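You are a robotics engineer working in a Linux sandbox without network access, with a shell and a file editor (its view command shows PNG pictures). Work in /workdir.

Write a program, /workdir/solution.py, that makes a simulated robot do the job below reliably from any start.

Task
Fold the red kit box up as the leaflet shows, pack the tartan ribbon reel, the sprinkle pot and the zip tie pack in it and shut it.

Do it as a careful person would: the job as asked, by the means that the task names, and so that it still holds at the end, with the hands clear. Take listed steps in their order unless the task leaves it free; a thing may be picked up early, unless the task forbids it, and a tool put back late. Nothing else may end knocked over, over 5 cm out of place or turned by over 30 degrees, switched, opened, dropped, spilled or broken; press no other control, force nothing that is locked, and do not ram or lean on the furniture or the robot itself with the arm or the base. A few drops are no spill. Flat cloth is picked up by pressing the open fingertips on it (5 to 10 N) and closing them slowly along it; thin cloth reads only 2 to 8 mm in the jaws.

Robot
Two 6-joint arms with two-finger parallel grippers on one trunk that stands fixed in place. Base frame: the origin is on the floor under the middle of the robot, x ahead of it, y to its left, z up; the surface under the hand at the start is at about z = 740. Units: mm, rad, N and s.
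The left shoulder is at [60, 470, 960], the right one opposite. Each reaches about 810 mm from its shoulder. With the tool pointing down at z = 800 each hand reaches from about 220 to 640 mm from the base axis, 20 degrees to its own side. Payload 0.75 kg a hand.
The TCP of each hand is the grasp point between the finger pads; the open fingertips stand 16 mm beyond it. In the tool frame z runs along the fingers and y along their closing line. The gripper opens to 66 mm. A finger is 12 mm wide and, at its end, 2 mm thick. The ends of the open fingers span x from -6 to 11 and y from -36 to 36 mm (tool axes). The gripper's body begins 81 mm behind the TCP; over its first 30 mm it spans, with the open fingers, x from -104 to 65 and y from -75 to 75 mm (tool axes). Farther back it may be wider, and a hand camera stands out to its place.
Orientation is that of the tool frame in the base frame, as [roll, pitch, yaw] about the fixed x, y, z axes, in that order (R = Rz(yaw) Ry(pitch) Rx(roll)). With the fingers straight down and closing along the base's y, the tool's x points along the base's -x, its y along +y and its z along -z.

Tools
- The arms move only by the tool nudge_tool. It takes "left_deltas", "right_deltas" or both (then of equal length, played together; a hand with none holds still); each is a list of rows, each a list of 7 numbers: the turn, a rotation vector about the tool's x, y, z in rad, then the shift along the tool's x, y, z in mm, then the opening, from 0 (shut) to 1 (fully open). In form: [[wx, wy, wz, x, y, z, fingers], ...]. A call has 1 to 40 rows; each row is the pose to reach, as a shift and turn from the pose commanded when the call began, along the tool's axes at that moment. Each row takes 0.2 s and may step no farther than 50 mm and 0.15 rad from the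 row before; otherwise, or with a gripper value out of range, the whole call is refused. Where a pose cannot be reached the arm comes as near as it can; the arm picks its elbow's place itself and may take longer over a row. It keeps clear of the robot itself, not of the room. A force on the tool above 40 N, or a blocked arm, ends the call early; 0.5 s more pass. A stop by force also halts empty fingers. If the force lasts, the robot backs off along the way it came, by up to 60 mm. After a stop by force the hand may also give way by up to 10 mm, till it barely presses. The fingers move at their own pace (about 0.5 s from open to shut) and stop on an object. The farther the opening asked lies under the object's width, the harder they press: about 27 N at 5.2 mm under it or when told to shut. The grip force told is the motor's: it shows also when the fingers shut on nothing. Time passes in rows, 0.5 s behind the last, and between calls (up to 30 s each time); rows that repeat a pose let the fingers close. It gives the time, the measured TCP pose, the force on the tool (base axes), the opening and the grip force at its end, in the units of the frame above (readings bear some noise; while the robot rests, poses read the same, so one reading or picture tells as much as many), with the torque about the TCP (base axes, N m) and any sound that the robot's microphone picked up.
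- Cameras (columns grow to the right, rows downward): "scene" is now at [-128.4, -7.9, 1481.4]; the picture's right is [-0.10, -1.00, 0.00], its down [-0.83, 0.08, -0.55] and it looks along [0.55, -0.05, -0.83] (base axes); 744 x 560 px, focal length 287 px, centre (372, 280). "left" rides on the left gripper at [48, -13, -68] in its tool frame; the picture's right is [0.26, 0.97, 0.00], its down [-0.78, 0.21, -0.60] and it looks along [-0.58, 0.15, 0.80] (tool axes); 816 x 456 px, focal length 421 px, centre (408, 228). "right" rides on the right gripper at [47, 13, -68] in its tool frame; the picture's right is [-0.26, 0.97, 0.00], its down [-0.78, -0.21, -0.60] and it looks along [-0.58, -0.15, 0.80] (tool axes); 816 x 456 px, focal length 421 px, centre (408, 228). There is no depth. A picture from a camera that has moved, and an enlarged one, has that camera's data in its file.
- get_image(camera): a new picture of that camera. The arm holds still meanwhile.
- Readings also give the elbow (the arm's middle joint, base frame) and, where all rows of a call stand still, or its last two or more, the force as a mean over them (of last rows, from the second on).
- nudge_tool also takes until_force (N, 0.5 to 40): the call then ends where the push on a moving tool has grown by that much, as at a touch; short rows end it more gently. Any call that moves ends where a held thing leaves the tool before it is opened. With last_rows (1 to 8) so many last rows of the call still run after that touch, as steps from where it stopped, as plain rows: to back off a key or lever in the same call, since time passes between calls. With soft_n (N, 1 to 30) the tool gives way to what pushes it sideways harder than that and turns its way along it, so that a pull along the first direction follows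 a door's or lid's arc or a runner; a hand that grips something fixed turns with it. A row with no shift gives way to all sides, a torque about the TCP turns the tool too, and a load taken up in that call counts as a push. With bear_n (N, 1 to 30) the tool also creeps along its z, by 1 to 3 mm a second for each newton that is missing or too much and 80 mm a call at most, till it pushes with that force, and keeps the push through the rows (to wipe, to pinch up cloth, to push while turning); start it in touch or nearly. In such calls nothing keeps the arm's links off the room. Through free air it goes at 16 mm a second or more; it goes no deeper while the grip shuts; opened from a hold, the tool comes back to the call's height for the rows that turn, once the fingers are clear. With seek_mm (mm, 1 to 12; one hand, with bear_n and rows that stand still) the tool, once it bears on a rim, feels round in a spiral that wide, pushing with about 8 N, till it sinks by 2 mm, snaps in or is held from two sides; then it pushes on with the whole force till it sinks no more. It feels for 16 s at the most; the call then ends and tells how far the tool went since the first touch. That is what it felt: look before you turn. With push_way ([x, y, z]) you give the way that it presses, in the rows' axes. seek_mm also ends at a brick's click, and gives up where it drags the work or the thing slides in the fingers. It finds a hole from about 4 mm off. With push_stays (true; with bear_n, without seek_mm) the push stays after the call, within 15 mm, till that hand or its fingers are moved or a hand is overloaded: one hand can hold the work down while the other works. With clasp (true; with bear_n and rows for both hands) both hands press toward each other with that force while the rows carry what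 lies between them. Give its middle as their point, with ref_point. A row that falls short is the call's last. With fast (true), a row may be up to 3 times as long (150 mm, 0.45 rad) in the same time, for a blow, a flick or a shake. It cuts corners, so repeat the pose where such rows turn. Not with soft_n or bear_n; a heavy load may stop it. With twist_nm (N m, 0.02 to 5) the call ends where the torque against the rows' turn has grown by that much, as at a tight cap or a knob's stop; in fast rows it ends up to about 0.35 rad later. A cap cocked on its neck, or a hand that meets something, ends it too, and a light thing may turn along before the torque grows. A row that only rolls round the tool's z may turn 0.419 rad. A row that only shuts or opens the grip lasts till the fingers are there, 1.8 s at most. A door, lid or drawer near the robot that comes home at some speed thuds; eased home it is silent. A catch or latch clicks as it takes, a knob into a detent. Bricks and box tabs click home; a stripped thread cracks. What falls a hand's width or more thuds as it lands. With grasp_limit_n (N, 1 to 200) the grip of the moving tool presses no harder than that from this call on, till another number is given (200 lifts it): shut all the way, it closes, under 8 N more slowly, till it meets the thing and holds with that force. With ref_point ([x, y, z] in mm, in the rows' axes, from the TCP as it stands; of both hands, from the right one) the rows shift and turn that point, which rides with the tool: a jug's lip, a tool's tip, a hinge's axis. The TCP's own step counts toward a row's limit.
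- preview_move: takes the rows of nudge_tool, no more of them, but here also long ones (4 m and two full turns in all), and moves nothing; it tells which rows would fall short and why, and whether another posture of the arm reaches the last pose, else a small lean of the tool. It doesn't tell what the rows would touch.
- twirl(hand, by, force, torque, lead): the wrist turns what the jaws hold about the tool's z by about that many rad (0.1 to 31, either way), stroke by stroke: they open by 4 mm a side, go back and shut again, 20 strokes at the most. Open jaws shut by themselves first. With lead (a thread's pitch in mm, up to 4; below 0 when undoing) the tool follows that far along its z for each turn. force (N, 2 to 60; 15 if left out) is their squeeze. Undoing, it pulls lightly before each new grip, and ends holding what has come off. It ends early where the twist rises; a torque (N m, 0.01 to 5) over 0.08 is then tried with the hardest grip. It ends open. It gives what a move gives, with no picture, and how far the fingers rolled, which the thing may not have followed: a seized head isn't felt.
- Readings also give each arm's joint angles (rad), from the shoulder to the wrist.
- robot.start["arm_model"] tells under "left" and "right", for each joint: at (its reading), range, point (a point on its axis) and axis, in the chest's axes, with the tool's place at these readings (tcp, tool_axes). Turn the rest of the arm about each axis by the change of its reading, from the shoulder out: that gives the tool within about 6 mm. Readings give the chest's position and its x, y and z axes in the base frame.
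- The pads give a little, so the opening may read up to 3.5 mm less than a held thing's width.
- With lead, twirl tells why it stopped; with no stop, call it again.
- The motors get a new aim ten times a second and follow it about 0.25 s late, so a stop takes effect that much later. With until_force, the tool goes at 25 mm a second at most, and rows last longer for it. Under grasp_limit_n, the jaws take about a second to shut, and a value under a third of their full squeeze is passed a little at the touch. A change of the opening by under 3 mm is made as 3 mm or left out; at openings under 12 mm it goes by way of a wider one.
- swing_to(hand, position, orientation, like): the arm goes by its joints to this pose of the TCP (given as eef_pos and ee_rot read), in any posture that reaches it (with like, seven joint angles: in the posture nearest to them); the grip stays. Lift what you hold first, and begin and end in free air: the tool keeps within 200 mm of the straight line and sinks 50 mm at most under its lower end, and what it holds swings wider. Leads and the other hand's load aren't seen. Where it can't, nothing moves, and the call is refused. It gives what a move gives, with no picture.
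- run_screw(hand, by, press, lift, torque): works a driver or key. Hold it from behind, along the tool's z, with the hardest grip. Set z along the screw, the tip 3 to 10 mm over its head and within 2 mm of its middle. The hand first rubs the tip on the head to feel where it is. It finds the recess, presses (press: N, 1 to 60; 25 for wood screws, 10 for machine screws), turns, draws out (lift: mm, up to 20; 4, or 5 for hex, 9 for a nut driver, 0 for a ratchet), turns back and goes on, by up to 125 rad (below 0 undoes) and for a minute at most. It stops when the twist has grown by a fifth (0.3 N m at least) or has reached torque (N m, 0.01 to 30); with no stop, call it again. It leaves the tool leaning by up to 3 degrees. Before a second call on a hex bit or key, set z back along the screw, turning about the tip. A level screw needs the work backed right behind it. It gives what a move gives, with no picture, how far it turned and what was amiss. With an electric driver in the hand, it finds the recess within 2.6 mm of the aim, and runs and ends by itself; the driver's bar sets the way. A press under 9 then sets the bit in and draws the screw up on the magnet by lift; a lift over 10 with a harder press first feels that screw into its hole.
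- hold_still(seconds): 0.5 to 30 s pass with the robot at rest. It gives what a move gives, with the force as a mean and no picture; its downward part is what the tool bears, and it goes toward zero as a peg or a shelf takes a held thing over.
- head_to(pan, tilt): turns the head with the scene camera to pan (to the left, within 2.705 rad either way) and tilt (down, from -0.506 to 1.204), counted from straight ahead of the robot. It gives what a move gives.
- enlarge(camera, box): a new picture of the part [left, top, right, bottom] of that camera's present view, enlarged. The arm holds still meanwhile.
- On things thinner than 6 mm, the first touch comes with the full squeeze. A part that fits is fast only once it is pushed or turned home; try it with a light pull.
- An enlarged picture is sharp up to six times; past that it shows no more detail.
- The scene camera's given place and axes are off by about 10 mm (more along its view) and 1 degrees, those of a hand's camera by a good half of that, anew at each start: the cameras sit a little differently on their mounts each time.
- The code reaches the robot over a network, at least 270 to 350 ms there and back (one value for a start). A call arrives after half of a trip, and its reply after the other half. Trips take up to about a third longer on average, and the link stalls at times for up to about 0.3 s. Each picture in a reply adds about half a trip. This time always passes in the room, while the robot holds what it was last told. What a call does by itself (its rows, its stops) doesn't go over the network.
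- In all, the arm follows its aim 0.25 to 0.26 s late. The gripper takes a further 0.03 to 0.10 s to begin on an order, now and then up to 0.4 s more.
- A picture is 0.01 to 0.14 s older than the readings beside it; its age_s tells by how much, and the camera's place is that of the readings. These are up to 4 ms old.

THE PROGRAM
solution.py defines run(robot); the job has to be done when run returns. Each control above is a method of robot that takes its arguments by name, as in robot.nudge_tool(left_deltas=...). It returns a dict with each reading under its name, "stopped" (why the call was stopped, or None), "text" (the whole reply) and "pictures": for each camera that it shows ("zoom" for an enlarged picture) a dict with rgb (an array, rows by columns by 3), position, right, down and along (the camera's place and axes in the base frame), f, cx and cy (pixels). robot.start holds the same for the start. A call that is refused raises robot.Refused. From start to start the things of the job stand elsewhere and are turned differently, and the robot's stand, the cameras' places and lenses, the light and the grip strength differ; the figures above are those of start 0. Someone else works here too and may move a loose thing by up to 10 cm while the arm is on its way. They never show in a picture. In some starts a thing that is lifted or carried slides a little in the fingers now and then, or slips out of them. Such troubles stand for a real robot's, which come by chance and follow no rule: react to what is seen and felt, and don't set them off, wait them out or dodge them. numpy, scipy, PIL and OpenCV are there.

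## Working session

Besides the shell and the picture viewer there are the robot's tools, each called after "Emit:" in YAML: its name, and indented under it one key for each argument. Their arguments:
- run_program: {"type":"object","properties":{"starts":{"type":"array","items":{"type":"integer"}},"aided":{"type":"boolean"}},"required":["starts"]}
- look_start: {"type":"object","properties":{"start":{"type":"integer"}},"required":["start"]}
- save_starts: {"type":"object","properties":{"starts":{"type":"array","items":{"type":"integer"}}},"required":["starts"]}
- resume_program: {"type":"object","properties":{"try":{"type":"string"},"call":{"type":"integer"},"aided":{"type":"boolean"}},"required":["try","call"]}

Start 0 reads:
t: 0.0
left_eef_pos: [455.8, 275.3, 983.9]
left_ee_rot: [3.135, -0.01, 3.142]
left_wrist_force: [0.9, -0.3, -0.2]
left_torque: [0.0, 0.05, 0.03]
left_opening: 66.0
left_grasp_force: 0.0
left_joint angles: [0.457, 0.305, 0.0, 1.415, 0.0, 1.435, 0.457]
left_elbow: [191.9, 404.8, 1228.2]
right_eef_pos: [352.9, -30.7, 1005.5]
right_ee_rot: [-3.129, -0.007, -3.138]
right_wrist_force: [1.0, 2.0, 1.1]
right_torque: [-0.02, 0.03, -0.02]
right_opening: 66.0
right_grasp_force: 0.1
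right_joint angles: [0.983, 0.679, 0.0, 0.726, 0.0, 1.751, 0.979]
right_elbow: [190.1, -273.9, 1155.9]
chest position: [0.0, -0.1, 960.0]
chest axes: [[1.0, 0.0004, 0.0], [-0.0004, 1.0, 0.0], [0.0, 0.0, 1.0]]
head pan, tilt: [-0.099, 0.984]
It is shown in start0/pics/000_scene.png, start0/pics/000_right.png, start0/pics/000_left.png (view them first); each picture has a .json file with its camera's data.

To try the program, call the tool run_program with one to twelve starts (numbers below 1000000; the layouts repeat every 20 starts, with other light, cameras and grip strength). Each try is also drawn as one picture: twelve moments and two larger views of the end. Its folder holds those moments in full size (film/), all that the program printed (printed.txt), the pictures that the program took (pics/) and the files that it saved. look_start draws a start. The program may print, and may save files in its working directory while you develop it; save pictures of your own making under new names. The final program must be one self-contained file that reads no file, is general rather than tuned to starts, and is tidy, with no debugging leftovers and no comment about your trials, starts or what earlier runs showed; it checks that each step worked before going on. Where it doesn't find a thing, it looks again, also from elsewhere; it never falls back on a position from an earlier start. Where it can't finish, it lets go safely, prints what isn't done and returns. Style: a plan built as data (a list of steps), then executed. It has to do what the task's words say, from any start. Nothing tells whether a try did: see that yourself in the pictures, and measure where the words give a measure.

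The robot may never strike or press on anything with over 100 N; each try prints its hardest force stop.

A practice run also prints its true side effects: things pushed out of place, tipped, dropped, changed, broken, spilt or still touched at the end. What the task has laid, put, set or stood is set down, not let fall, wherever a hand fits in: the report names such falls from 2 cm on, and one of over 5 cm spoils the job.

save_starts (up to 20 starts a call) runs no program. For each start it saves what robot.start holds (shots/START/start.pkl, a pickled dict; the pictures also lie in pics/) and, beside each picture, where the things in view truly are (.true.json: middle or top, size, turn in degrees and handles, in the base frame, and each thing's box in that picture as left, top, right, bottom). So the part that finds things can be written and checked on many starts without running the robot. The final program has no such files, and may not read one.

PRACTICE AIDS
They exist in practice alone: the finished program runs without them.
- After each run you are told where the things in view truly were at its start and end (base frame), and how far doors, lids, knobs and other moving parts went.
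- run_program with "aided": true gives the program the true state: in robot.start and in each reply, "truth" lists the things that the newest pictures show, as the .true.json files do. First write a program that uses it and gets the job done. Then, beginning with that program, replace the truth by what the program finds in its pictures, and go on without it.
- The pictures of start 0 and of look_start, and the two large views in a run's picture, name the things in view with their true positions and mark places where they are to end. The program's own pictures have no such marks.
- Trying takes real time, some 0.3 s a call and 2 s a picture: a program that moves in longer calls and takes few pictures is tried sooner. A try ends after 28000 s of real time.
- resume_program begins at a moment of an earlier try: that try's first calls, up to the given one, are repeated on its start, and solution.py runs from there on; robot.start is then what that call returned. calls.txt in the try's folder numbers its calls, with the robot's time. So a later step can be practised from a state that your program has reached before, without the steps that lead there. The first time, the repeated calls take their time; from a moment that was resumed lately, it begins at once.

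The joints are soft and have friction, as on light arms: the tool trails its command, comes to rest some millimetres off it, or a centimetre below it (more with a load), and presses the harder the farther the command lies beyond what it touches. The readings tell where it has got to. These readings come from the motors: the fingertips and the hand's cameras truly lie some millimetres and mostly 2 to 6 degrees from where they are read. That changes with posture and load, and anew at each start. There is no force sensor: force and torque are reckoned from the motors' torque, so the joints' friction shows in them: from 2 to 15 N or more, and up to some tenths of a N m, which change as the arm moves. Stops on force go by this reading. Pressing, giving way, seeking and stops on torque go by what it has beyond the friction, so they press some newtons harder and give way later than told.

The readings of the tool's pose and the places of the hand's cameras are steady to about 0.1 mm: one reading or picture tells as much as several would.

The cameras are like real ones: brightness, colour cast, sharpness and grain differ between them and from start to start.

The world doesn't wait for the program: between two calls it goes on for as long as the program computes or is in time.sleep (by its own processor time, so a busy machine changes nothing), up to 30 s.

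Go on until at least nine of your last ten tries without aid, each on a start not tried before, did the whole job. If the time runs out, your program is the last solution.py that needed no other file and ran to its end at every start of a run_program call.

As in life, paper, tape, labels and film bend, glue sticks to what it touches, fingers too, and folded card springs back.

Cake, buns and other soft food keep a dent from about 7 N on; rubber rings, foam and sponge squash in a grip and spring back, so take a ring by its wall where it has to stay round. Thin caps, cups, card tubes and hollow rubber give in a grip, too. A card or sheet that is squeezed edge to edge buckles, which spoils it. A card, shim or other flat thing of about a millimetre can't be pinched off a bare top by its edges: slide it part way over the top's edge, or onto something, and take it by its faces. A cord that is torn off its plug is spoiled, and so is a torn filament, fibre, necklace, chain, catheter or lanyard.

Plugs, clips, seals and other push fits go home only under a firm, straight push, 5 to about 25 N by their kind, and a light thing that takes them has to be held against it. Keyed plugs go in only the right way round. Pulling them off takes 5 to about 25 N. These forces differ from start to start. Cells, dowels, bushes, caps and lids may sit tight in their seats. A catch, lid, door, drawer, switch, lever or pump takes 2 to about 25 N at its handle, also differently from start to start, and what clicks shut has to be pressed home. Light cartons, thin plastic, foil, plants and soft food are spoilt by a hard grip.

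```bash
cd /workdir; ls -laR . | head -50; cat start0/pics/*.json; nproc; free -g; python3 -c "import numpy, scipy, cv2, PIL; print(numpy.__version__, scipy.__version__, cv2.__version__, PIL.__version__)"; python3 --version
```

```text
.:
total 16
drwxr-xr-x  4 agent agent 4096 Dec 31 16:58 .
drwxr-xr-x 22 root  root  4096 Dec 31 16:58 ..
drwxr-xr-x  2 agent agent 4096 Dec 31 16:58 pics
drwxr-xr-x  3 agent agent 4096 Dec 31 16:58 start0

./pics:
total 8
drwxr-xr-x 2 agent agent 4096 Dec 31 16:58 .
drwxr-xr-x 4 agent agent 4096 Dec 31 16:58 ..

./start0:
total 12
drwxr-xr-x 3 agent agent 4096 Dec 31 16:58 .
drwxr-xr-x 4 agent agent 4096 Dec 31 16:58 ..
drwxr-xr-x 2 agent agent 4096 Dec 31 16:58 pics

./start0/pics:
total 1548
drwxr-xr-x 2 agent agent   4096 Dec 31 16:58 .
drwxr-xr-x 3 agent agent   4096 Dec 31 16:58 ..
-rw-r--r-- 1 agent agent    192 Jan  1  1970 000_left.json
-rw-r--r-- 1 agent agent 521246 Jan  1  1970 000_left.png
-rw-r--r-- 1 agent agent    197 Jan  1  1970 000_right.json
-rw-r--r-- 1 agent agent 421580 Jan  1  1970 000_right.png
-rw-r--r-- 1 agent agent    197 Jan  1  1970 000_scene.json
-rw-r--r-- 1 agent agent 617915 Jan  1  1970 000_scene.png
{"position": [409.6, 261.4, 1051.7], "right": [-0.2574, 0.9663, 0.0101], "down": [0.781, 0.2019, 0.5909], "along": [0.569, 0.16, -0.8066], "f": 421.3, "cx": 408.0, "cy": 228.0, "age_s": 0.119}{"position": [304.5, -18.6, 1073.4], "right": [0.2518, 0.9677, -0.0125], "down": [0.7801, -0.1953, 0.5944], "along": [0.5728, -0.1594, -0.804], "f": 421.3, "cx": 408.0, "cy": 228.0, "age_s": 0.112}{"position": [-128.4, -7.9, 1481.4], "right": [-0.0988, -0.9951, 0.0], "down": [-0.8287, 0.0823, -0.5536], "along": [0.5509, -0.0547, -0.8328], "f": 287.4, "cx": 372.0, "cy": 280.0, "age_s": 0.108}2
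               total        used        free      shared  buff/cache   available
Mem:               3           0           3           0           0           3
Swap:              0           0           0
2.3.5 1.16.1 4.12.0 12.3.0
Python 3.13.15
```

View /workdir/start0/pics/000_scene.png

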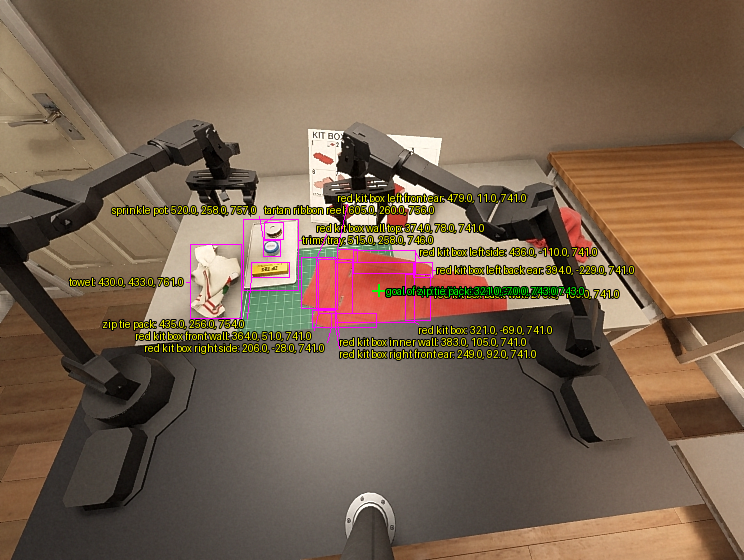

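View /workdir/start0/pics/000_right.png

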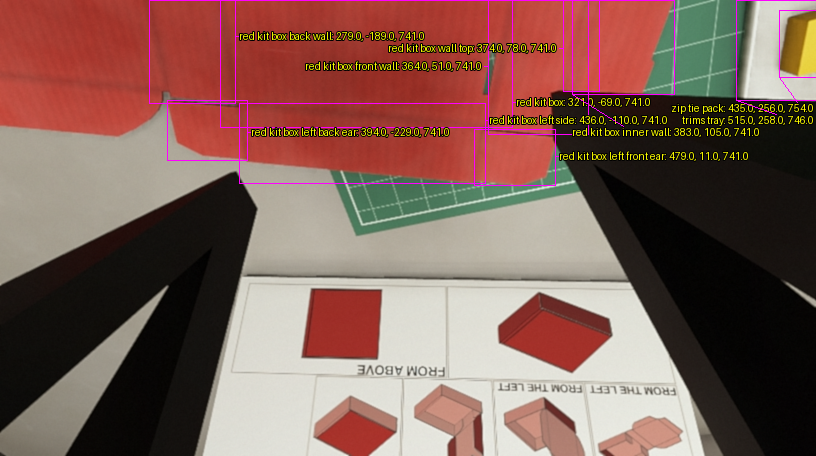

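View /workdir/start0/pics/000_left.png

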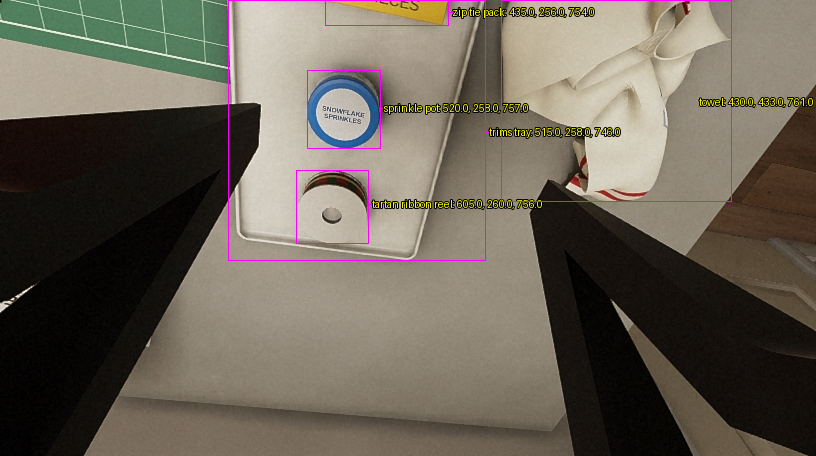

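Emit:
save_starts:
  starts: [0,1,2,3,4,5,6,7,8,9,10,11,12,13,14,15,16,17,18,19]

```text
shots/0: start.pkl, pics/000_scene.true.json, pics/000_right.true.json, pics/000_left.true.json
shots/1: start.pkl, pics/000_scene.true.json, pics/000_right.true.json, pics/000_left.true.json
shots/2: start.pkl, pics/000_scene.true.json, pics/000_right.true.json, pics/000_left.true.json
shots/3: start.pkl, pics/000_scene.true.json, pics/000_right.true.json, pics/000_left.true.json
shots/4: start.pkl, pics/000_scene.true.json, pics/000_right.true.json, pics/000_left.true.json
shots/5: start.pkl, pics/000_scene.true.json, pics/000_right.true.json, pics/000_left.true.json
shots/6: start.pkl, pics/000_scene.true.json, pics/000_right.true.json, pics/000_left.true.json
shots/7: start.pkl, pics/000_scene.true.json, pics/000_right.true.json, pics/000_left.true.json
shots/8: start.pkl, pics/000_scene.true.json, pics/000_right.true.json, pics/000_left.true.json
shots/9: start.pkl, pics/000_scene.true.json, pics/000_right.true.json, pics/000_left.true.json
shots/10: start.pkl, pics/000_scene.true.json, pics/000_right.true.json, pics/000_left.true.json
shots/11: start.pkl, pics/000_scene.true.json, pics/000_right.true.json, pics/000_left.true.json
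shots/12: start.pkl, pics/000_scene.true.json, pics/000_right.true.json, pics/000_left.true.json
shots/13: start.pkl, pics/000_scene.true.json, pics/000_right.true.json, pics/000_left.true.json
shots/14: start.pkl, pics/000_scene.true.json, pics/000_right.true.json, pics/000_left.true.json
shots/15: start.pkl, pics/000_scene.true.json, pics/000_right.true.json, pics/000_left.true.json
shots/16: start.pkl, pics/000_scene.true.json, pics/000_right.true.json, pics/000_left.true.json
shots/17: start.pkl, pics/000_scene.true.json, pics/000_right.true.json, pics/000_left.true.json
shots/18: start.pkl, pics/000_scene.true.json, pics/000_right.true.json, pics/000_left.true.json
shots/19: start.pkl, pics/000_scene.true.json, pics/000_right.true.json, pics/000_left.true.json
```

```bash
cd /workdir; python3 -c "
import pickle, json
s=pickle.load(open('shots/0/start.pkl','rb'))
for k,v in s.items():
    if k=='pictures':
        for c,p in v.items(): print(c,{a:(b if a!='rgb' else b.shape) for a,b in p.items()})
    else: print(k,':',v)
for t in json.load(open('shots/0/pics/000_scene.true.json')): print(t)
"; cat shots/0/pics/000_scene.true.json | head -c 600
```

```text
stopped : None
text : t: 0.0
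left_eef_pos: [455.8, 275.3, 983.9]
left_ee_rot: [3.135, -0.01, 3.142]
left_wrist_force: [0.9, -0.3, -0.2]
left_torque: [0.0, 0.05, 0.03]
left_opening: 66.0
left_grasp_force: 0.0
left_joint angles: [0.457, 0.305, 0.0, 1.415, 0.0, 1.435, 0.457]
left_elbow: [191.9, 404.8, 1228.2]
right_eef_pos: [352.9, -30.7, 1005.5]
right_ee_rot: [-3.129, -0.007, -3.138]
right_wrist_force: [1.0, 2.0, 1.1]
right_torque: [-0.02, 0.03, -0.02]
right_opening: 66.0
right_grasp_force: 0.1
right_joint angles: [0.983, 0.679, 0.0, 0.726, 0.0, 1.751, 0.979]
right_elbow: [190.1, -273.9, 1155.9]
chest position: [0.0, -0.1, 960.0]
chest axes: [[1.0, 0.0004, 0.0], [-0.0004, 1.0, 0.0], [0.0, 0.0, 1.0]]
head pan, tilt: [-0.099, 0.984]
t : 0.0
left_eef_pos : [455.8, 275.3, 983.9]
left_ee_rot : [3.135, -0.01, 3.142]
left_wrist_force : [0.9, -0.3, -0.2]
left_torque : [0.0, 0.05, 0.03]
left_opening : 66.0
left_grasp_force : 0.0
left_joint angles : [0.457, 0.305, 0.0, 1.415, 0.0, 1.435, 0.457]
left_elbow : [191.9, 404.8, 1228.2]
right_eef_pos : [352.9, -30.7, 1005.5]
right_ee_rot : [-3.129, -0.007, -3.138]
right_wrist_force : [1.0, 2.0, 1.1]
right_torque : [-0.02, 0.03, -0.02]
right_opening : 66.0
right_grasp_force : 0.1
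right_joint angles : [0.983, 0.679, 0.0, 0.726, 0.0, 1.751, 0.979]
right_elbow : [190.1, -273.9, 1155.9]
chest position : [0.0, -0.1, 960.0]
chest axes : [[1.0, 0.0004, 0.0], [-0.0004, 1.0, 0.0], [0.0, 0.0, 1.0]]
head pan, tilt : [-0.099, 0.984]
scene {'position': array([-128.4,   -7.9, 1481.4]), 'right': array([-0.0988, -0.9951,  0.    ]), 'down': array([-0.8287,  0.0823, -0.5536]), 'along': array([ 0.5509, -0.0547, -0.8328]), 'f': 287.4, 'cx': 372.0, 'cy': 280.0, 'age_s': 0.108, 'rgb': (560, 744, 3)}
right {'position': array([ 304.5,  -18.6, 1073.4]), 'right': array([ 0.2518,  0.9677, -0.0125]), 'down': array([ 0.7801, -0.1953,  0.5944]), 'along': array([ 0.5728, -0.1594, -0.804 ]), 'f': 421.3, 'cx': 408.0, 'cy': 228.0, 'age_s': 0.112, 'rgb': (456, 816, 3)}
left {'position': array([ 409.6,  261.4, 1051.7]), 'right': array([-0.2574,  0.9663,  0.0101]), 'down': array([0.781 , 0.2019, 0.5909]), 'along': array([ 0.569 ,  0.16  , -0.8066]), 'f': 421.3, 'cx': 408.0, 'cy': 228.0, 'age_s': 0.119, 'rgb': (456, 816, 3)}
arm_model : {'left': {'at': [0.4578, 0.30561, 0.0, 1.41511, -0.0007, 1.43396, 0.45745], 'range': [[-3.05433, 3.05433], [-1.81514, 1.22173], [0.0, 0.0], [0.03491, 3.10669], [-3.05433, 3.05433], [-1.8326, 2.19911], [-3.05433, 3.05433]], 'point': [[60.0, 470.0, -48.0], [60.0, 470.0, 0.0], [60.0, 470.0, 0.0], [191.9, 405.0, 268.2], [369.3, 317.6, 238.3], [458.0, 273.9, 223.4], [456.8, 274.6, 118.7]], 'axis': [[0.0, 0.0, -1.0], [0.442, 0.897, 0.0], [0.0, 0.0, 0.0], [0.442, 0.897, 0.0], [-0.887, 0.4371, 0.1493], [0.4421, 0.897, 0.0007], [0.0114, -0.0064, 0.9999]], 'slides': [False, False, False, False, False, False, False], 'tcp': [455.8, 275.2, 23.7], 'tool_axes': [[-0.9999, -0.0003, 0.0106], [-0.0002, 1.0, 0.0064], [-0.0106, 0.0064, -0.9999]]}, 'right': {'at': [0.98297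, 0.67981, 0.0, 0.72588, -0.00035, 1.75109, 0.97896], 'range': [[-3.05433, 3.05433], [-1.81514, 1.22173], [0.0, 0.0], [0.03491, 3.10669], [-3.05433, 3.05433], [-1.8326, 2.19911], [-3.05433, 3.05433]], 'point': [[60.0, -470.0, -48.1], [60.0, -470.0, 0.0], [60.0, -470.0, 0.0], [190.3, -274.5, 195.9], [299.7, -110.4, 228.8], [354.4, -28.3, 245.2], [353.5, -29.6, 140.5]], 'axis': [[0.0, 0.0, 1.0], [-0.8322, 0.5545, 0.0], [0.0, 0.0, 0.0], [-0.8322, 0.5545, 0.0], [0.547, 0.8208, 0.1644], [-0.8321, 0.5546, -0.0004], [-0.0081, -0.0128, -0.9999]], 'slides': [False, False, False, False, False, False, False], 'tcp': [352.8, -30.9, 45.5], 'tool_axes': [[-1.0, -0.0031, 0.0073], [-0.0032, 0.9999, -0.0128], [-0.0073, -0.0128, -0.9999]]}}
time_s
things
{"time_s": 0.0, "things": [{"name": "red kit box", "centre": [321.0, -69.0, 741.0], "size": [193.0, 203.0, 3.0], "yaw": 160.0, "tilt": 0, "foot_top_z": [740.0, 743.0], "box": [335, 262, 414, 322]}, {"name": "tartan ribbon reel", "centre": [605.0, 260.0, 756.0], "size": [56.0, 56.0, 25.0], "yaw": 91.0, "tilt": 0, "foot_top_z": [744.0, 769.0], "box": [264, 222, 283, 239]}, {"name": "red kit box inside", "top": [321.0, -70.0, 743.0], "size": [166.0, 166.0], "yaw": 160.0}, {"name": "sprinkle pot", "centre": [520.0, 258.0, 757.0], "size": [50.0, 50.0, 26.0], "yaw": 91.0, "tilt": 0, "foot_top_z": [7
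```

```bash
cd /workdir; python3 -c "
from PIL import Image
for k in range(2):
    W=Image.new('RGB',(4*480,3*330))
    for i in range(10):
        im=Image.open(f'shots/{k*10+i}/pics/000_scene.png').crop((132,70,612,400))
        W.paste(im,((i%4)*480,(i//4)*330))
    W.save(f'pics/all{k}.png')
"
```

```text
(no output)
```

```bash
cd /workdir; python3 -c "
import json
for t in json.load(open('shots/0/pics/000_scene.true.json'))['things']: print(t)
print()
for i in range(20):
    print('---',i)
    for t in json.load(open(f'shots/{i}/pics/000_scene.true.json'))['things']:
        if t['name'].startswith('red kit box ') : continue
        print('  ',t['name'],t.get('centre'),t.get('size'),t.get('yaw'))
"
```

```text
{'name': 'red kit box', 'centre': [321.0, -69.0, 741.0], 'size': [193.0, 203.0, 3.0], 'yaw': 160.0, 'tilt': 0, 'foot_top_z': [740.0, 743.0], 'box': [335, 262, 414, 322]}
{'name': 'tartan ribbon reel', 'centre': [605.0, 260.0, 756.0], 'size': [56.0, 56.0, 25.0], 'yaw': 91.0, 'tilt': 0, 'foot_top_z': [744.0, 769.0], 'box': [264, 222, 283, 239]}
{'name': 'red kit box inside', 'top': [321.0, -70.0, 743.0], 'size': [166.0, 166.0], 'yaw': 160.0}
{'name': 'sprinkle pot', 'centre': [520.0, 258.0, 757.0], 'size': [50.0, 50.0, 26.0], 'yaw': 91.0, 'tilt': 0, 'foot_top_z': [744.0, 770.0], 'box': [263, 240, 280, 256]}
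{'name': 'zip tie pack', 'centre': [435.0, 256.0, 754.0], 'size': [110.0, 36.0, 20.0], 'yaw': 91.0, 'tilt': 0, 'foot_top_z': [744.0, 764.0], 'box': [251, 262, 289, 277]}
{'name': 'trims tray', 'centre': [515.0, 258.0, 746.0], 'size': [160.0, 280.0, 12.0], 'yaw': 91.0, 'tilt': 0, 'foot_top_z': [740.0, 752.0], 'box': [243, 219, 298, 290]}
{'name': 'towel', 'centre': [430.0, 433.0, 761.0], 'corners': [[331.0, 486.0, 741.0], [295.0, 369.0, 763.0], [564.0, 448.0, 742.0], [551.0, 500.0, 743.0]], 'top_z': 815.0, 'own_corners': [[564.0, 448.0, 742.0], [491.0, 495.0, 741.0], [295.0, 369.0, 763.0], [420.0, 448.0, 783.0]], 'lies_open': 0.21, 'box': [190, 244, 241, 318]}
{'name': 'red kit box front wall', 'centre': [364.0, 51.0, 741.0], 'moves': 'turns', 'axis': [0.94, -0.33, 0.0], 'pivot': [355.0, 27.0, 741.0], 'now': -0.0, 'shut_open': [90.0, 0.0], 'box': [318, 259, 352, 313]}
{'name': 'red kit box left side', 'centre': [436.0, -110.0, 741.0], 'moves': 'turns', 'axis': [-0.33, -0.94, 0.0], 'pivot': [412.0, -101.0, 741.0], 'now': 0.0, 'shut_open': [90.0, 0.0], 'box': [353, 250, 415, 273]}
{'name': 'red kit box wall top', 'centre': [374.0, 78.0, 741.0], 'moves': 'turns', 'axis': [0.94, -0.33, 0.0], 'pivot': [372.0, 75.0, 741.0], 'now': -0.0, 'shut_open': [90.0, 0.0], 'box': [316, 259, 337, 309]}
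{'name': 'red kit box left front ear', 'centre': [479.0, 11.0, 741.0], 'handles': [[477.0, 35.0, 741.0]], 'moves': 'turns', 'axis': [0.94, -0.33, 0.0], 'pivot': [470.0, -17.0, 741.0], 'now': -0.0, 'shut_open': [90.0, 0.0], 'box': [337, 249, 357, 262]}
{'name': 'red kit box inner wall', 'centre': [383.0, 105.0, 741.0], 'handles': [[389.0, 121.0, 741.0]], 'moves': 'turns', 'axis': [0.94, -0.33, 0.0], 'pivot': [375.0, 81.0, 741.0], 'now': 0.0, 'shut_open': [90.0, 0.0], 'box': [301, 257, 335, 308]}
{'name': 'red kit box right side', 'centre': [206.0, -28.0, 741.0], 'moves': 'turns', 'axis': [0.33, 0.94, 0.0], 'pivot': [230.0, -37.0, 741.0], 'now': 0.0, 'shut_open': [90.0, 0.0], 'box': [331, 313, 376, 327]}
{'name': 'red kit box right front ear', 'centre': [249.0, 92.0, 741.0], 'handles': [[261.0, 112.0, 741.0]], 'moves': 'turns', 'axis': [0.94, -0.33, 0.0], 'pivot': [238.0, 65.0, 741.0], 'now': -0.0, 'shut_open': [90.0, 0.0], 'box': [312, 310, 335, 327]}
{'name': 'red kit box back wall', 'centre': [279.0, -189.0, 741.0], 'moves': 'turns', 'axis': [-0.94, 0.33, 0.0], 'pivot': [287.0, -165.0, 741.0], 'now': -0.0, 'shut_open': [90.0, 0.0], 'box': [405, 274, 430, 320]}
{'name': 'red kit box left back ear', 'centre': [394.0, -229.0, 741.0], 'handles': [[377.0, -246.0, 741.0]], 'moves': 'turns', 'axis': [-0.94, 0.33, 0.0], 'pivot': [404.0, -202.0, 741.0], 'now': 0.0, 'shut_open': [90.0, 0.0], 'box': [413, 262, 432, 277]}

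--- 0
   red kit box [321.0, -69.0, 741.0] [193.0, 203.0, 3.0] 160.0
   tartan ribbon reel [605.0, 260.0, 756.0] [56.0, 56.0, 25.0] 91.0
   sprinkle pot [520.0, 258.0, 757.0] [50.0, 50.0, 26.0] 91.0
   zip tie pack [435.0, 256.0, 754.0] [110.0, 36.0, 20.0] 91.0
   trims tray [515.0, 258.0, 746.0] [160.0, 280.0, 12.0] 91.0
   towel [430.0, 433.0, 761.0] None None
--- 1
   red kit box [410.0, -230.0, 741.0] [193.0, 203.0, 3.0] 165.0
   tartan ribbon reel [326.0, 133.0, 756.0] [56.0, 56.0, 25.0] -88.0
   sprinkle pot [411.0, 136.0, 757.0] [50.0, 50.0, 26.0] -88.0
   zip tie pack [496.0, 139.0, 754.0] [110.0, 36.0, 20.0] -88.0
   trims tray [416.0, 136.0, 746.0] [160.0, 280.0, 12.0] -88.0
   towel [480.0, 333.0, 761.0] None None
--- 2
   red kit box [318.0, -115.0, 741.0] [193.0, 203.0, 3.0] -163.0
   tartan ribbon reel [550.0, 256.0, 756.0] [56.0, 56.0, 25.0] 93.0
   sprinkle pot [465.0, 251.0, 757.0] [50.0, 50.0, 26.0] 93.0
   zip tie pack [380.0, 246.0, 754.0] [110.0, 36.0, 20.0] 93.0
   trims tray [460.0, 251.0, 746.0] [160.0, 280.0, 12.0] 93.0
   towel [430.0, 433.0, 761.0] None None
--- 3
   red kit box [358.0, -177.0, 741.0] [193.0, 203.0, 3.0] 163.0
   tartan ribbon reel [312.0, 148.0, 756.0] [56.0, 56.0, 25.0] -91.0
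   sprinkle pot [397.0, 147.0, 757.0] [50.0, 50.0, 26.0] -91.0
   zip tie pack [482.0, 145.0, 754.0] [110.0, 36.0, 20.0] -91.0
   trims tray [402.0, 147.0, 746.0] [160.0, 280.0, 12.0] -91.0
--- 4
   red kit box [290.0, -155.0, 741.0] [193.0, 203.0, 3.0] 166.0
   tartan ribbon reel [506.0, 190.0, 756.0] [56.0, 56.0, 25.0] 96.0
   sprinkle pot [422.0, 181.0, 757.0] [50.0, 50.0, 26.0] 96.0
   zip tie pack [337.0, 171.0, 754.0] [110.0, 36.0, 20.0] 96.0
   towel [430.0, 383.0, 761.0] None None
   trims tray [417.0, 180.0, 746.0] [160.0, 280.0, 12.0] 96.0
   leaflet [622.0, -226.0, 873.0] [420.0, 193.0, 265.0] -83.0
--- 5
   red kit box [429.0, -118.0, 741.0] [193.0, 203.0, 3.0] -174.0
   tartan ribbon reel [328.0, 184.0, 756.0] [56.0, 56.0, 25.0] -83.0
   sprinkle pot [412.0, 195.0, 757.0] [50.0, 50.0, 26.0] -83.0
   zip tie pack [497.0, 206.0, 754.0] [110.0, 36.0, 20.0] -83.0
   trims tray [417.0, 196.0, 746.0] [160.0, 280.0, 12.0] -83.0
   towel [530.0, 384.0, 761.0] None None
--- 6
   red kit box [360.0, -143.0, 741.0] [193.0, 203.0, 3.0] 159.0
   tartan ribbon reel [325.0, 176.0, 756.0] [56.0, 56.0, 25.0] -96.0
   sprinkle pot [409.0, 167.0, 757.0] [50.0, 50.0, 26.0] -96.0
   zip tie pack [494.0, 158.0, 754.0] [110.0, 36.0, 20.0] -96.0
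   trims tray [414.0, 167.0, 746.0] [160.0, 280.0, 12.0] -96.0
   towel [430.0, 383.0, 761.0] None None
--- 7
   red kit box [400.0, -136.0, 741.0] [193.0, 203.0, 3.0] -180.0
   tartan ribbon reel [294.0, 230.0, 756.0] [56.0, 56.0, 25.0] -84.0
   sprinkle pot [378.0, 239.0, 757.0] [50.0, 50.0, 26.0] -84.0
   zip tie pack [463.0, 249.0, 754.0] [110.0, 36.0, 20.0] -84.0
   trims tray [383.0, 240.0, 746.0] [160.0, 280.0, 12.0] -84.0
   towel [480.0, 433.0, 761.0] None None
--- 8
   red kit box [327.0, -245.0, 741.0] [193.0, 203.0, 3.0] -177.0
   tartan ribbon reel [508.0, 108.0, 756.0] [56.0, 56.0, 25.0] 100.0
   sprinkle pot [424.0, 93.0, 757.0] [50.0, 50.0, 26.0] 100.0
   zip tie pack [340.0, 78.0, 754.0] [110.0, 36.0, 20.0] 100.0
   trims tray [419.0, 92.0, 746.0] [160.0, 280.0, 12.0] 100.0
   towel [430.0, 283.0, 761.0] None None
--- 9
   red kit box [407.0, -102.0, 741.0] [193.0, 203.0, 3.0] -148.0
   tartan ribbon reel [326.0, 212.0, 756.0] [56.0, 56.0, 25.0] -97.0
   sprinkle pot [411.0, 201.0, 757.0] [50.0, 50.0, 26.0] -97.0
   zip tie pack [495.0, 191.0, 754.0] [110.0, 36.0, 20.0] -97.0
   trims tray [415.0, 201.0, 746.0] [160.0, 280.0, 12.0] -97.0
   towel [530.0, 383.0, 761.0] None None
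--- 10
   red kit box [380.0, -127.0, 741.0] [193.0, 203.0, 3.0] 177.0
   tartan ribbon reel [304.0, 261.0, 756.0] [56.0, 56.0, 25.0] -92.0
   sprinkle pot [389.0, 258.0, 757.0] [50.0, 50.0, 26.0] -92.0
   zip tie pack [474.0, 254.0, 754.0] [110.0, 36.0, 20.0] -92.0
   trims tray [394.0, 258.0, 746.0] [160.0, 280.0, 12.0] -92.0
   towel [480.0, 433.0, 761.0] None None
--- 11
   red kit box [304.0, -124.0, 741.0] [193.0, 203.0, 3.0] 161.0
   tartan ribbon reel [292.0, 197.0, 756.0] [56.0, 56.0, 25.0] -96.0
   sprinkle pot [376.0, 188.0, 757.0] [50.0, 50.0, 26.0] -96.0
   zip tie pack [461.0, 179.0, 754.0] [110.0, 36.0, 20.0] -96.0
   trims tray [381.0, 188.0, 746.0] [160.0, 280.0, 12.0] -96.0
   towel [430.0, 383.0, 761.0] None None
--- 12
   red kit box [331.0, -275.0, 741.0] [193.0, 203.0, 3.0] 170.0
   tartan ribbon reel [374.0, 95.0, 756.0] [56.0, 56.0, 25.0] -92.0
   sprinkle pot [458.0, 92.0, 757.0] [50.0, 50.0, 26.0] -92.0
   zip tie pack [543.0, 89.0, 754.0] [110.0, 36.0, 20.0] -92.0
   trims tray [463.0, 92.0, 746.0] [160.0, 280.0, 12.0] -92.0
--- 13
   red kit box [331.0, -87.0, 741.0] [193.0, 203.0, 3.0] 160.0
   tartan ribbon reel [303.0, 220.0, 756.0] [56.0, 56.0, 25.0] -89.0
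   sprinkle pot [388.0, 221.0, 757.0] [50.0, 50.0, 26.0] -89.0
   zip tie pack [473.0, 223.0, 754.0] [110.0, 36.0, 20.0] -89.0
   trims tray [393.0, 222.0, 746.0] [160.0, 280.0, 12.0] -89.0
--- 14
   red kit box [374.0, -83.0, 741.0] [193.0, 203.0, 3.0] -180.0
   tartan ribbon reel [309.0, 228.0, 756.0] [56.0, 56.0, 25.0] -92.0
   sprinkle pot [394.0, 225.0, 757.0] [50.0, 50.0, 26.0] -92.0
   zip tie pack [479.0, 222.0, 754.0] [110.0, 36.0, 20.0] -92.0
   towel [480.0, 433.0, 761.0] None None
   trims tray [399.0, 225.0, 746.0] [160.0, 280.0, 12.0] -92.0
--- 15
   red kit box [375.0, -118.0, 741.0] [193.0, 203.0, 3.0] -165.0
   tartan ribbon reel [300.0, 203.0, 756.0] [56.0, 56.0, 25.0] -95.0
   sprinkle pot [385.0, 196.0, 757.0] [50.0, 50.0, 26.0] -95.0
   zip tie pack [470.0, 189.0, 754.0] [110.0, 36.0, 20.0] -95.0
   towel [430.0, 383.0, 761.0] None None
   trims tray [390.0, 196.0, 746.0] [160.0, 280.0, 12.0] -95.0
--- 16
   red kit box [358.0, -45.0, 741.0] [193.0, 203.0, 3.0] 155.0
   tartan ribbon reel [575.0, 269.0, 756.0] [56.0, 56.0, 25.0] 82.0
   sprinkle pot [491.0, 280.0, 757.0] [50.0, 50.0, 26.0] 82.0
   zip tie pack [407.0, 292.0, 754.0] [110.0, 36.0, 20.0] 82.0
   trims tray [486.0, 281.0, 746.0] [160.0, 280.0, 12.0] 82.0
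   towel [480.0, 483.0, 761.0] None None
--- 17
   red kit box [292.0, -130.0, 741.0] [193.0, 203.0, 3.0] 151.0
   tartan ribbon reel [514.0, 183.0, 756.0] [56.0, 56.0, 25.0] 89.0
   sprinkle pot [429.0, 185.0, 757.0] [50.0, 50.0, 26.0] 89.0
   zip tie pack [344.0, 186.0, 754.0] [110.0, 36.0, 20.0] 89.0
   trims tray [424.0, 185.0, 746.0] [160.0, 280.0, 12.0] 89.0
   towel [430.0, 383.0, 761.0] None None
--- 18
   red kit box [416.0, -93.0, 741.0] [193.0, 203.0, 3.0] 151.0
   tartan ribbon reel [302.0, 284.0, 756.0] [56.0, 56.0, 25.0] -82.0
   sprinkle pot [386.0, 296.0, 757.0] [50.0, 50.0, 26.0] -82.0
   zip tie pack [470.0, 309.0, 754.0] [110.0, 36.0, 20.0] -82.0
   trims tray [391.0, 297.0, 746.0] [160.0, 280.0, 12.0] -82.0
   towel [480.0, 483.0, 761.0] None None
--- 19
   red kit box [439.0, -287.0, 741.0] [193.0, 203.0, 3.0] 179.0
   tartan ribbon reel [375.0, 73.0, 756.0] [56.0, 56.0, 25.0] -87.0
   sprinkle pot [460.0, 77.0, 757.0] [50.0, 50.0, 26.0] -87.0
   zip tie pack [544.0, 81.0, 754.0] [110.0, 36.0, 20.0] -87.0
   trims tray [465.0, 77.0, 746.0] [160.0, 280.0, 12.0] -87.0
   leaflet [707.0, -277.0, 873.0] [420.0, 193.0, 265.0] -90.0
```

View /workdir/pics/all0.png

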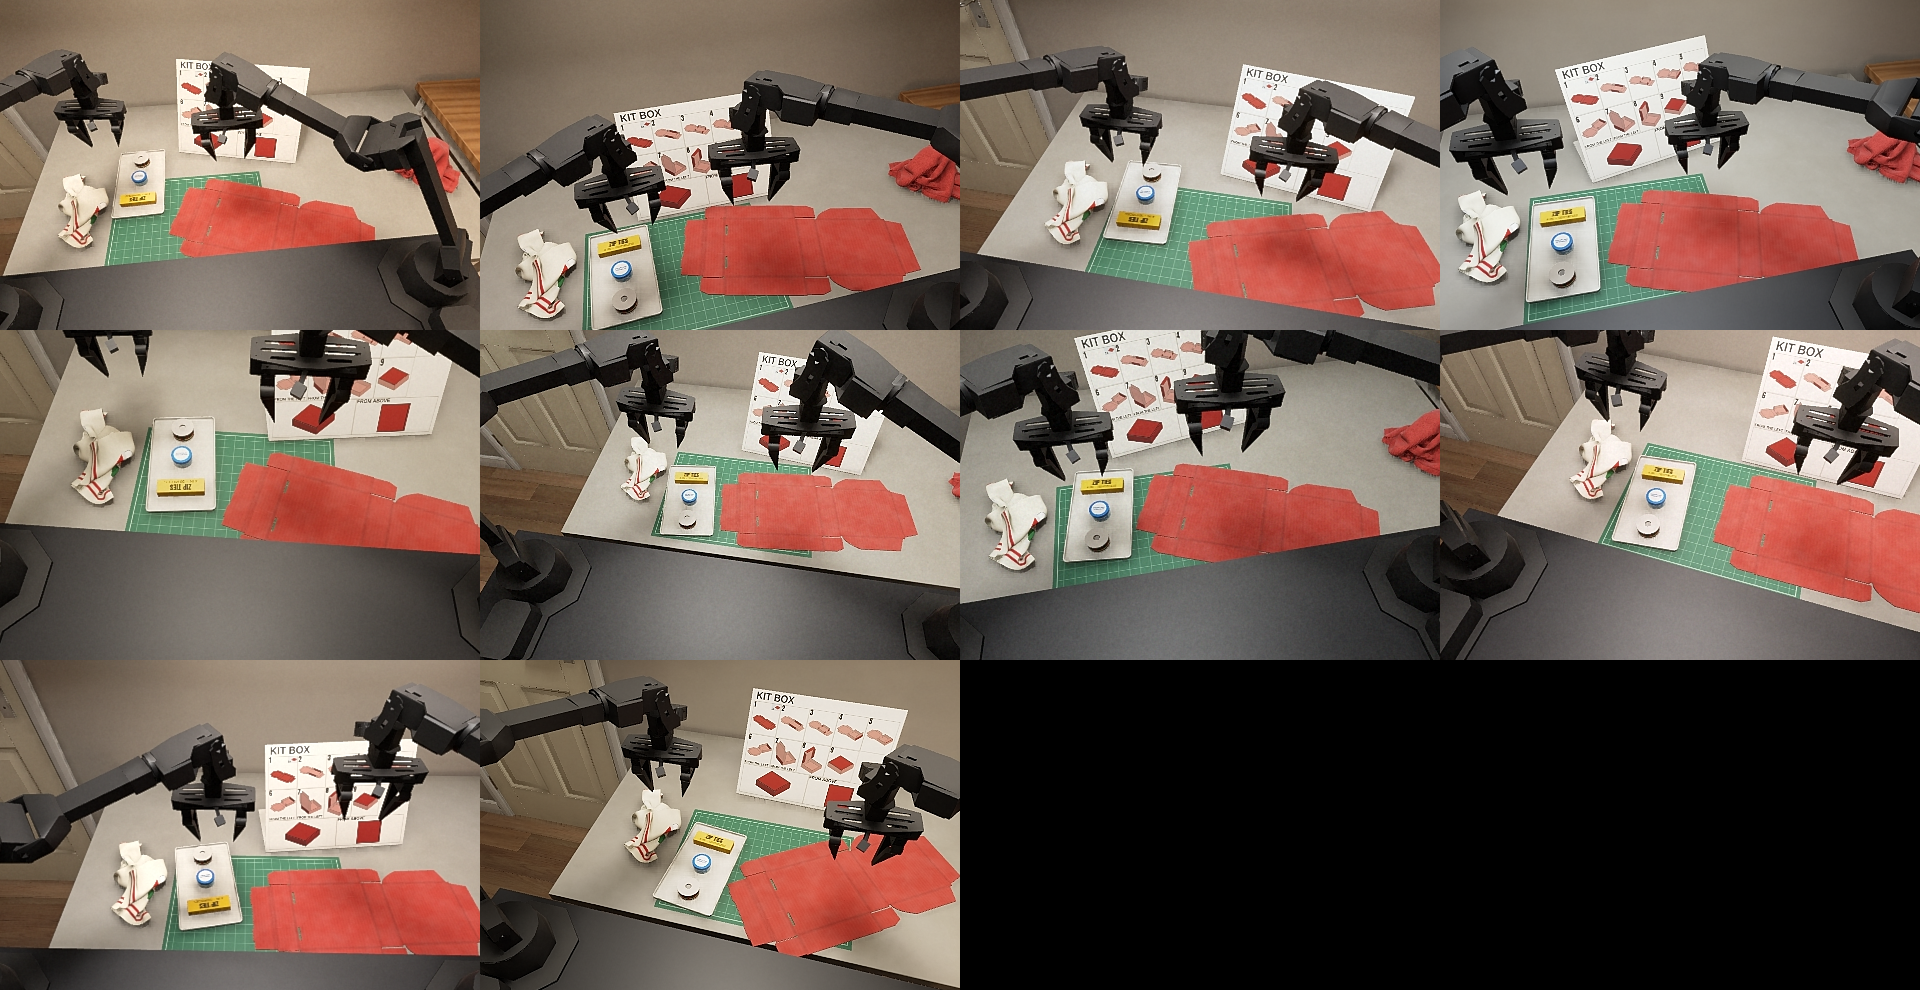

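View /workdir/pics/all1.png

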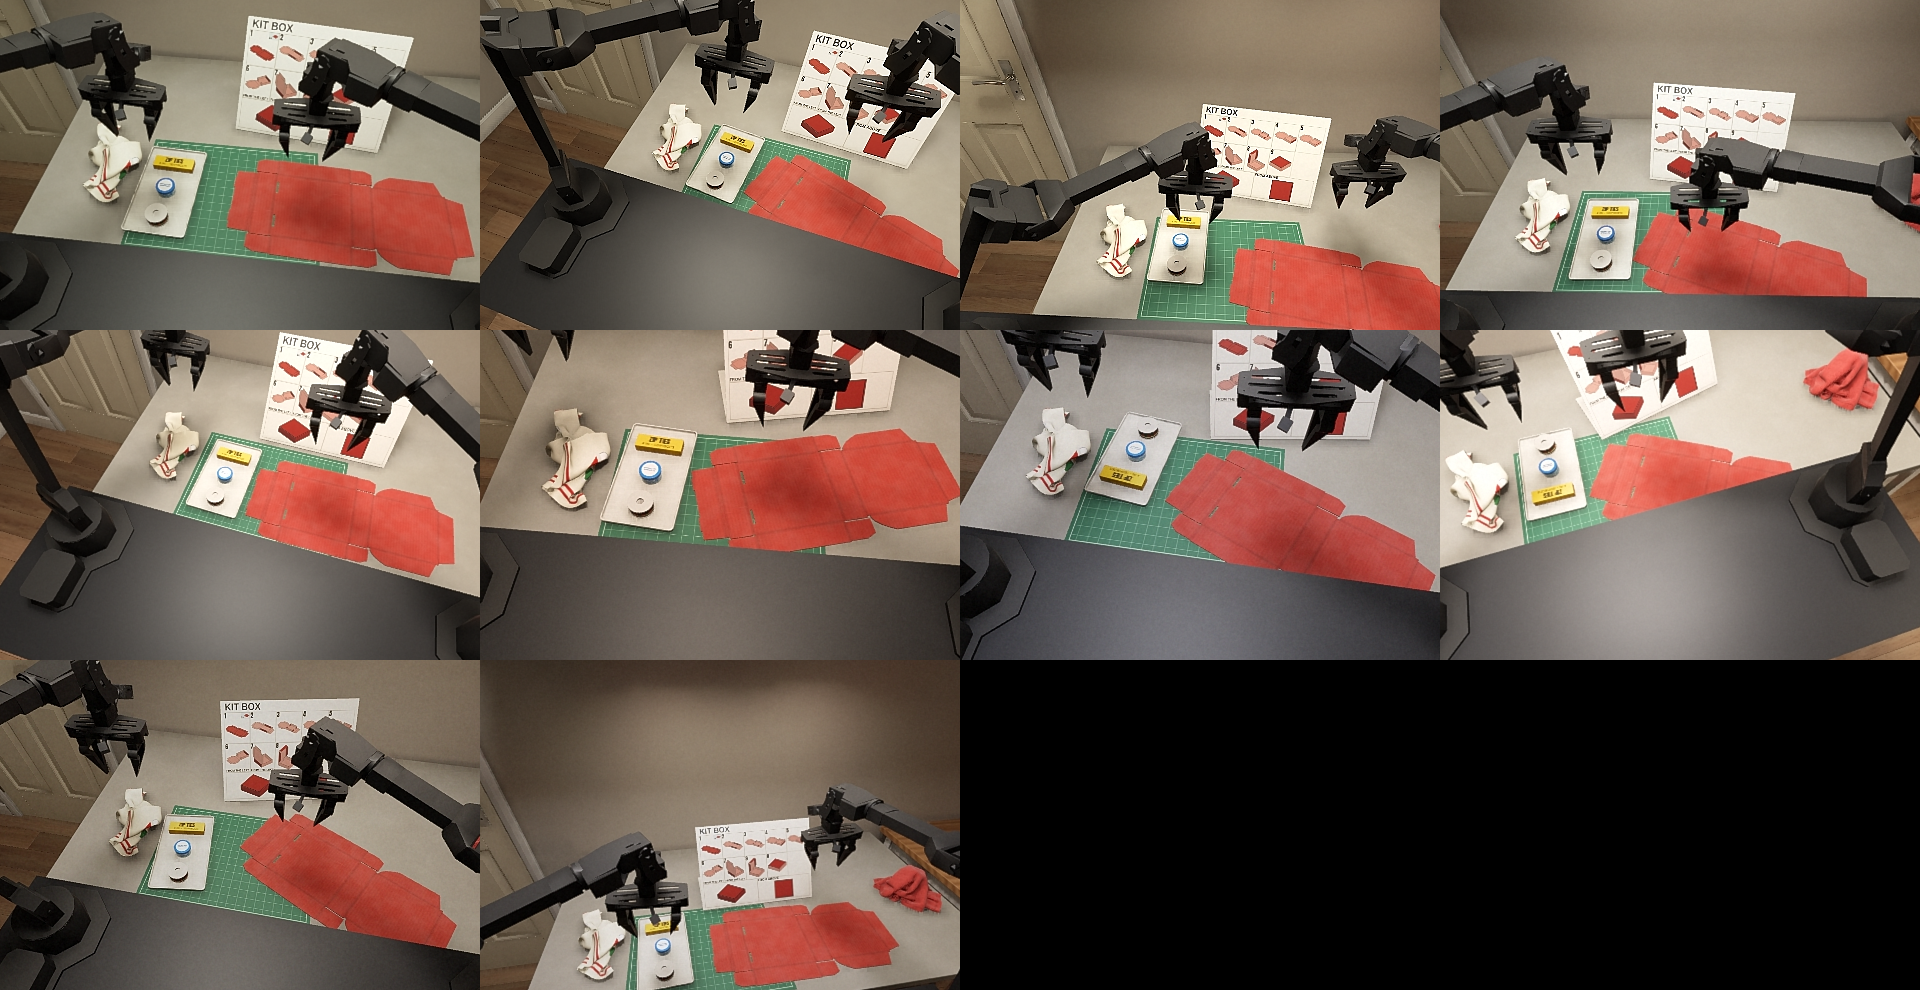

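```bash
cd /workdir; cat > solution.py <<'EOF'
import numpy as np
def run(robot):
    s=robot.start
    print(s['text'])
    r=robot.swing_to(hand='right',position=[330,-560,1050],orientation=[3.14,0,3.14])
    print(r['text'])
    r=robot.swing_to(hand='left',position=[330,480,1050],orientation=[3.14,0,3.14])
    print(r['text'])
    r=robot.get_image(camera='scene')
    print(r['text'])
    print(r.get('truth'))
    r=robot.enlarge(camera='scene',box=[380,80,580,230])
    print(r['text'], r['pictures']['zoom']['rgb'].shape)
    r=robot.enlarge(camera='scene',box=[400,100,490,165])
    r=robot.enlarge(camera='scene',box=[470,110,570,175])
    r=robot.enlarge(camera='scene',box=[390,140,490,215])
    r=robot.enlarge(camera='scene',box=[360,190,630,340])
EOF
```

```text
(no output)
```

Emit:
run_program:
  starts: [9]
  aided: true

```text
start 9: the program ran to its end; ended at 7 s after 8 calls; force stops 0; side effects: none; picture: runs/002_start9/film.png
truly, at the start (base frame, mm): red kit box middle [407.0, -102.0, 741.0], turned -148.0 degrees; tartan ribbon reel middle [326.0, 212.0, 756.0], turned -97.0 degrees; red kit box inside top [408.0, -104.0, 743.0], turned -148.0 degrees; sprinkle pot middle [411.0, 201.0, 757.0], turned -97.0 degrees; zip tie pack middle [495.0, 191.0, 754.0], turned -97.0 degrees; red kit box right side middle [304.0, -167.0, 741.0], turned to 0.0 degrees (shut 90.0, open 0.0); trims tray middle [415.0, 201.0, 746.0], turned -97.0 degrees; red kit box right front ear middle [236.0, -59.0, 741.0], turned to -0.0 degrees (shut 90.0, open 0.0); red kit box front wall middle [340.0, 5.0, 741.0], turned to -0.0 degrees (shut 90.0, open 0.0); towel middle [530.0, 383.0, 761.0], its own corners [[664.0, 397.0, 742.0],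 [591.0, 445.0, 741.0], [395.0, 319.0, 763.0], [521.0, 398.0, 783.0]], 21% lying open; red kit box wall top middle [324.0, 30.0, 741.0], turned to -0.0 degrees (shut 90.0, open 0.0); red kit box right back ear middle [372.0, -275.0, 741.0], turned to 0.0 degrees (shut 90.0, open 0.0); red kit box back wall middle [475.0, -210.0, 741.0], turned to -0.0 degrees (shut 90.0, open 0.0); red kit box inner wall middle [309.0, 54.0, 741.0], turned to 0.0 degrees (shut 90.0, open 0.0); red kit box left side middle [511.0, -37.0, 741.0], turned to 0.0 degrees (shut 90.0, open 0.0); red kit box left front ear middle [443.0, 70.0, 741.0], turned to -0.0 degrees (shut 90.0, open 0.0)
truly, at the end (base frame, mm): red kit box middle [407.0, -102.0, 741.0], turned -148.0 degrees; tartan ribbon reel middle [326.0, 212.0, 756.0], turned -97.0 degrees; red kit box inside top [408.0, -104.0, 743.0], turned -148.0 degrees; sprinkle pot middle [411.0, 201.0, 757.0], turned -97.0 degrees; zip tie pack middle [495.0, 191.0, 754.0], turned -97.0 degrees; towel middle [530.0, 383.0, 761.0], its own corners [[664.0, 397.0, 742.0], [591.0, 445.0, 741.0], [395.0, 319.0, 763.0], [521.0, 398.0, 783.0]], 21% lying open; red kit box right lid wing middle [447.0, -376.0, 741.0], turned to 0.0 degrees (shut 90.0, open 0.0); red t-shirt middle [574.0, -753.0, 772.0], its own corners (two of the hem, then the upper outer ends) [[570.0, -674.0, 741.0], [578.0, -746.0, 741.0], [476.0, -802.0, 741.0], [651.0, -698.0, 741.0]], the middle of its top edge [551.0, -837.0, 745.0], 21% lying open; red kit box right back ear middle [372.0, -275.0, 741.0], turned to 0.0 degrees (shut 90.0, open 0.0); trims tray middle [415.0, 201.0, 746.0], turned -97.0 degrees; red kit box lid flap middle [603.0, -413.0, 741.0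], turned to 0.0 degrees (shut 90.0, open 0.0); red kit box lid middle [540.0, -313.0, 741.0], turned to 0.0 degrees (shut 90.0, open 0.0)
truly, parts that move: red kit box right side turns from 90 (shut) to 0 (open) degrees: 0 at the start, 0 to 0 on the way, 0 at the end; red kit box right front ear turns from 90 (shut) to 0 (open) degrees: -0 at the start, -0 to -0 on the way, -0 at the end; red kit box front wall turns from 90 (shut) to 0 (open) degrees: -0 at the start, -0 to -0 on the way, -0 at the end; red kit box wall top turns from 90 (shut) to 0 (open) degrees: -0 at the start, -0 to -0 on the way, -0 at the end; red kit box right back ear turns from 90 (shut) to 0 (open) degrees: 0 at the start, 0 to 0 on the way, 0 at the end; red kit box back wall turns from 90 (shut) to 0 (open) degrees: -0 at the start, -0 to -0 on the way, -0 at the end; red kit box inner wall turns from 90 (shut) to 0 (open) degrees: 0 at the start, 0 to 0 on the way, 0 at the end; red kit box left side turns from 90 (shut) to 0 (open) degrees: 0 at the start, 0 to 0 on the way, 0 at the end

chest axes: [[1.0, 0.0001, 0.0], [-0.0001, 1.0, 0.0], [0.0, 0.0, 1.0]]
head pan, tilt: [0.241, 0.93]
taken
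[{'name': 'red kit box', 'centre': [407.0, -102.0, 741.0], 'size': [193.0, 203.0, 3.0], 'yaw': -148.0, 'tilt': 0, 'foot_top_z': [740.0, 743.0]}, {'name': 'tartan ribbon reel', 'centre': [326.0, 212.0, 756.0], 'size': [56.0, 56.0, 25.0], 'yaw': -97.0, 'tilt': 0, 'foot_top_z': [744.0, 769.0]}, {'name': 'red kit box inside', 'top': [408.0, -104.0, 743.0], 'size': [166.0, 166.0], 'yaw': -148.0}, {'name': 'sprinkle pot', 'centre': [411.0, 201.0, 757.0], 'size': [50.0, 50.0, 26.0], 'yaw': -97.0, 'tilt': 0, 'foot_top_z': [744.0, 770.0]}, {'name': 'zip tie pack', 'centre': [495.0, 191.0, 754.0], 'size': [110.0, 36.0, 20.0], 'yaw': -97.0, 'tilt': 0, 'foot_top_z': [744.0, 764.0]}, {'name': 'towel', 'centre': [530.0, 383.0, 761.0], 'corners': [[431.0, 436.0, 741.0], [395.0, 319.0, 763.0], [664.0, 397.0, 742.0], [652.0, 450.0, 743.0]], 'top_z': 815.0, 'own_corners': [[664.0, 397.0, 742.0], [591.0, 445.0, 741.0], [395.0, 319.0, 763.0], [521.0, 398.0, 783.0]], 'lies_open': 0.21}, {'name': 'red kit box right lid wing', 'centre': [447.0, -376.0, 741.0], 'handles': [[441.0, -394.0, 741.0]], 'moves': 'turns', 'axis': [-0.53, 0.85, 0.0], 'pivot': [462.0, -362.0, 741.0], 'now': 0.0, 'shut_open': [90.0, 0.0]}, {'name': 'red t-shirt', 'centre': [574.0, -753.0, 772.0], 'corners': [[457.0, -800.0, 748.0], [530.0, -852.0, 742.0], [674.0, -682.0, 743.0], [625.0, -652.0, 744.0]], 'top_z': 851.0, 'own_corners': [[570.0, -674.0, 741.0], [578.0, -746.0, 741.0], [476.0, -802.0, 741.0], [651.0, -698.0, 741.0]], 'lies_open': 0.21, 'neck': [551.0, -837.0, 745.0]}, {'name': 'red kit box right back ear', 'centre': [372.0, -275.0, 741.0], 'handles': [[387.0, -291.0, 741.0]], 'moves': 'turns', 'axis': [-0.85, -0.53, 0.0], 'pivot': [356.0, -251.0, 741.0], 'now': 0.0, 'shut_open': [90.0, 0.0]}, {'name': 'trims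 tray', 'centre': [415.0, 201.0, 746.0], 'size': [160.0, 280.0, 12.0], 'yaw': -97.0, 'tilt': 0, 'foot_top_z': [740.0, 752.0]}, {'name': 'red kit box lid flap', 'centre': [603.0, -413.0, 741.0], 'handles': [[610.0, -425.0, 741.0]], 'moves': 'turns', 'axis': [-0.85, -0.53, 0.0], 'pivot': [591.0, -395.0, 741.0], 'now': 0.0, 'shut_open': [90.0, 0.0]}, {'name': 'red kit box lid', 'centre': [540.0, -313.0, 741.0], 'moves': 'turns', 'axis': [-0.85, -0.53, 0.0], 'pivot': [489.0, -232.0, 741.0], 'now': 0.0, 'shut_open': [90.0, 0.0]}]
3.72 times; it has an f, cx and cy of its own (560, 744, 3)
```

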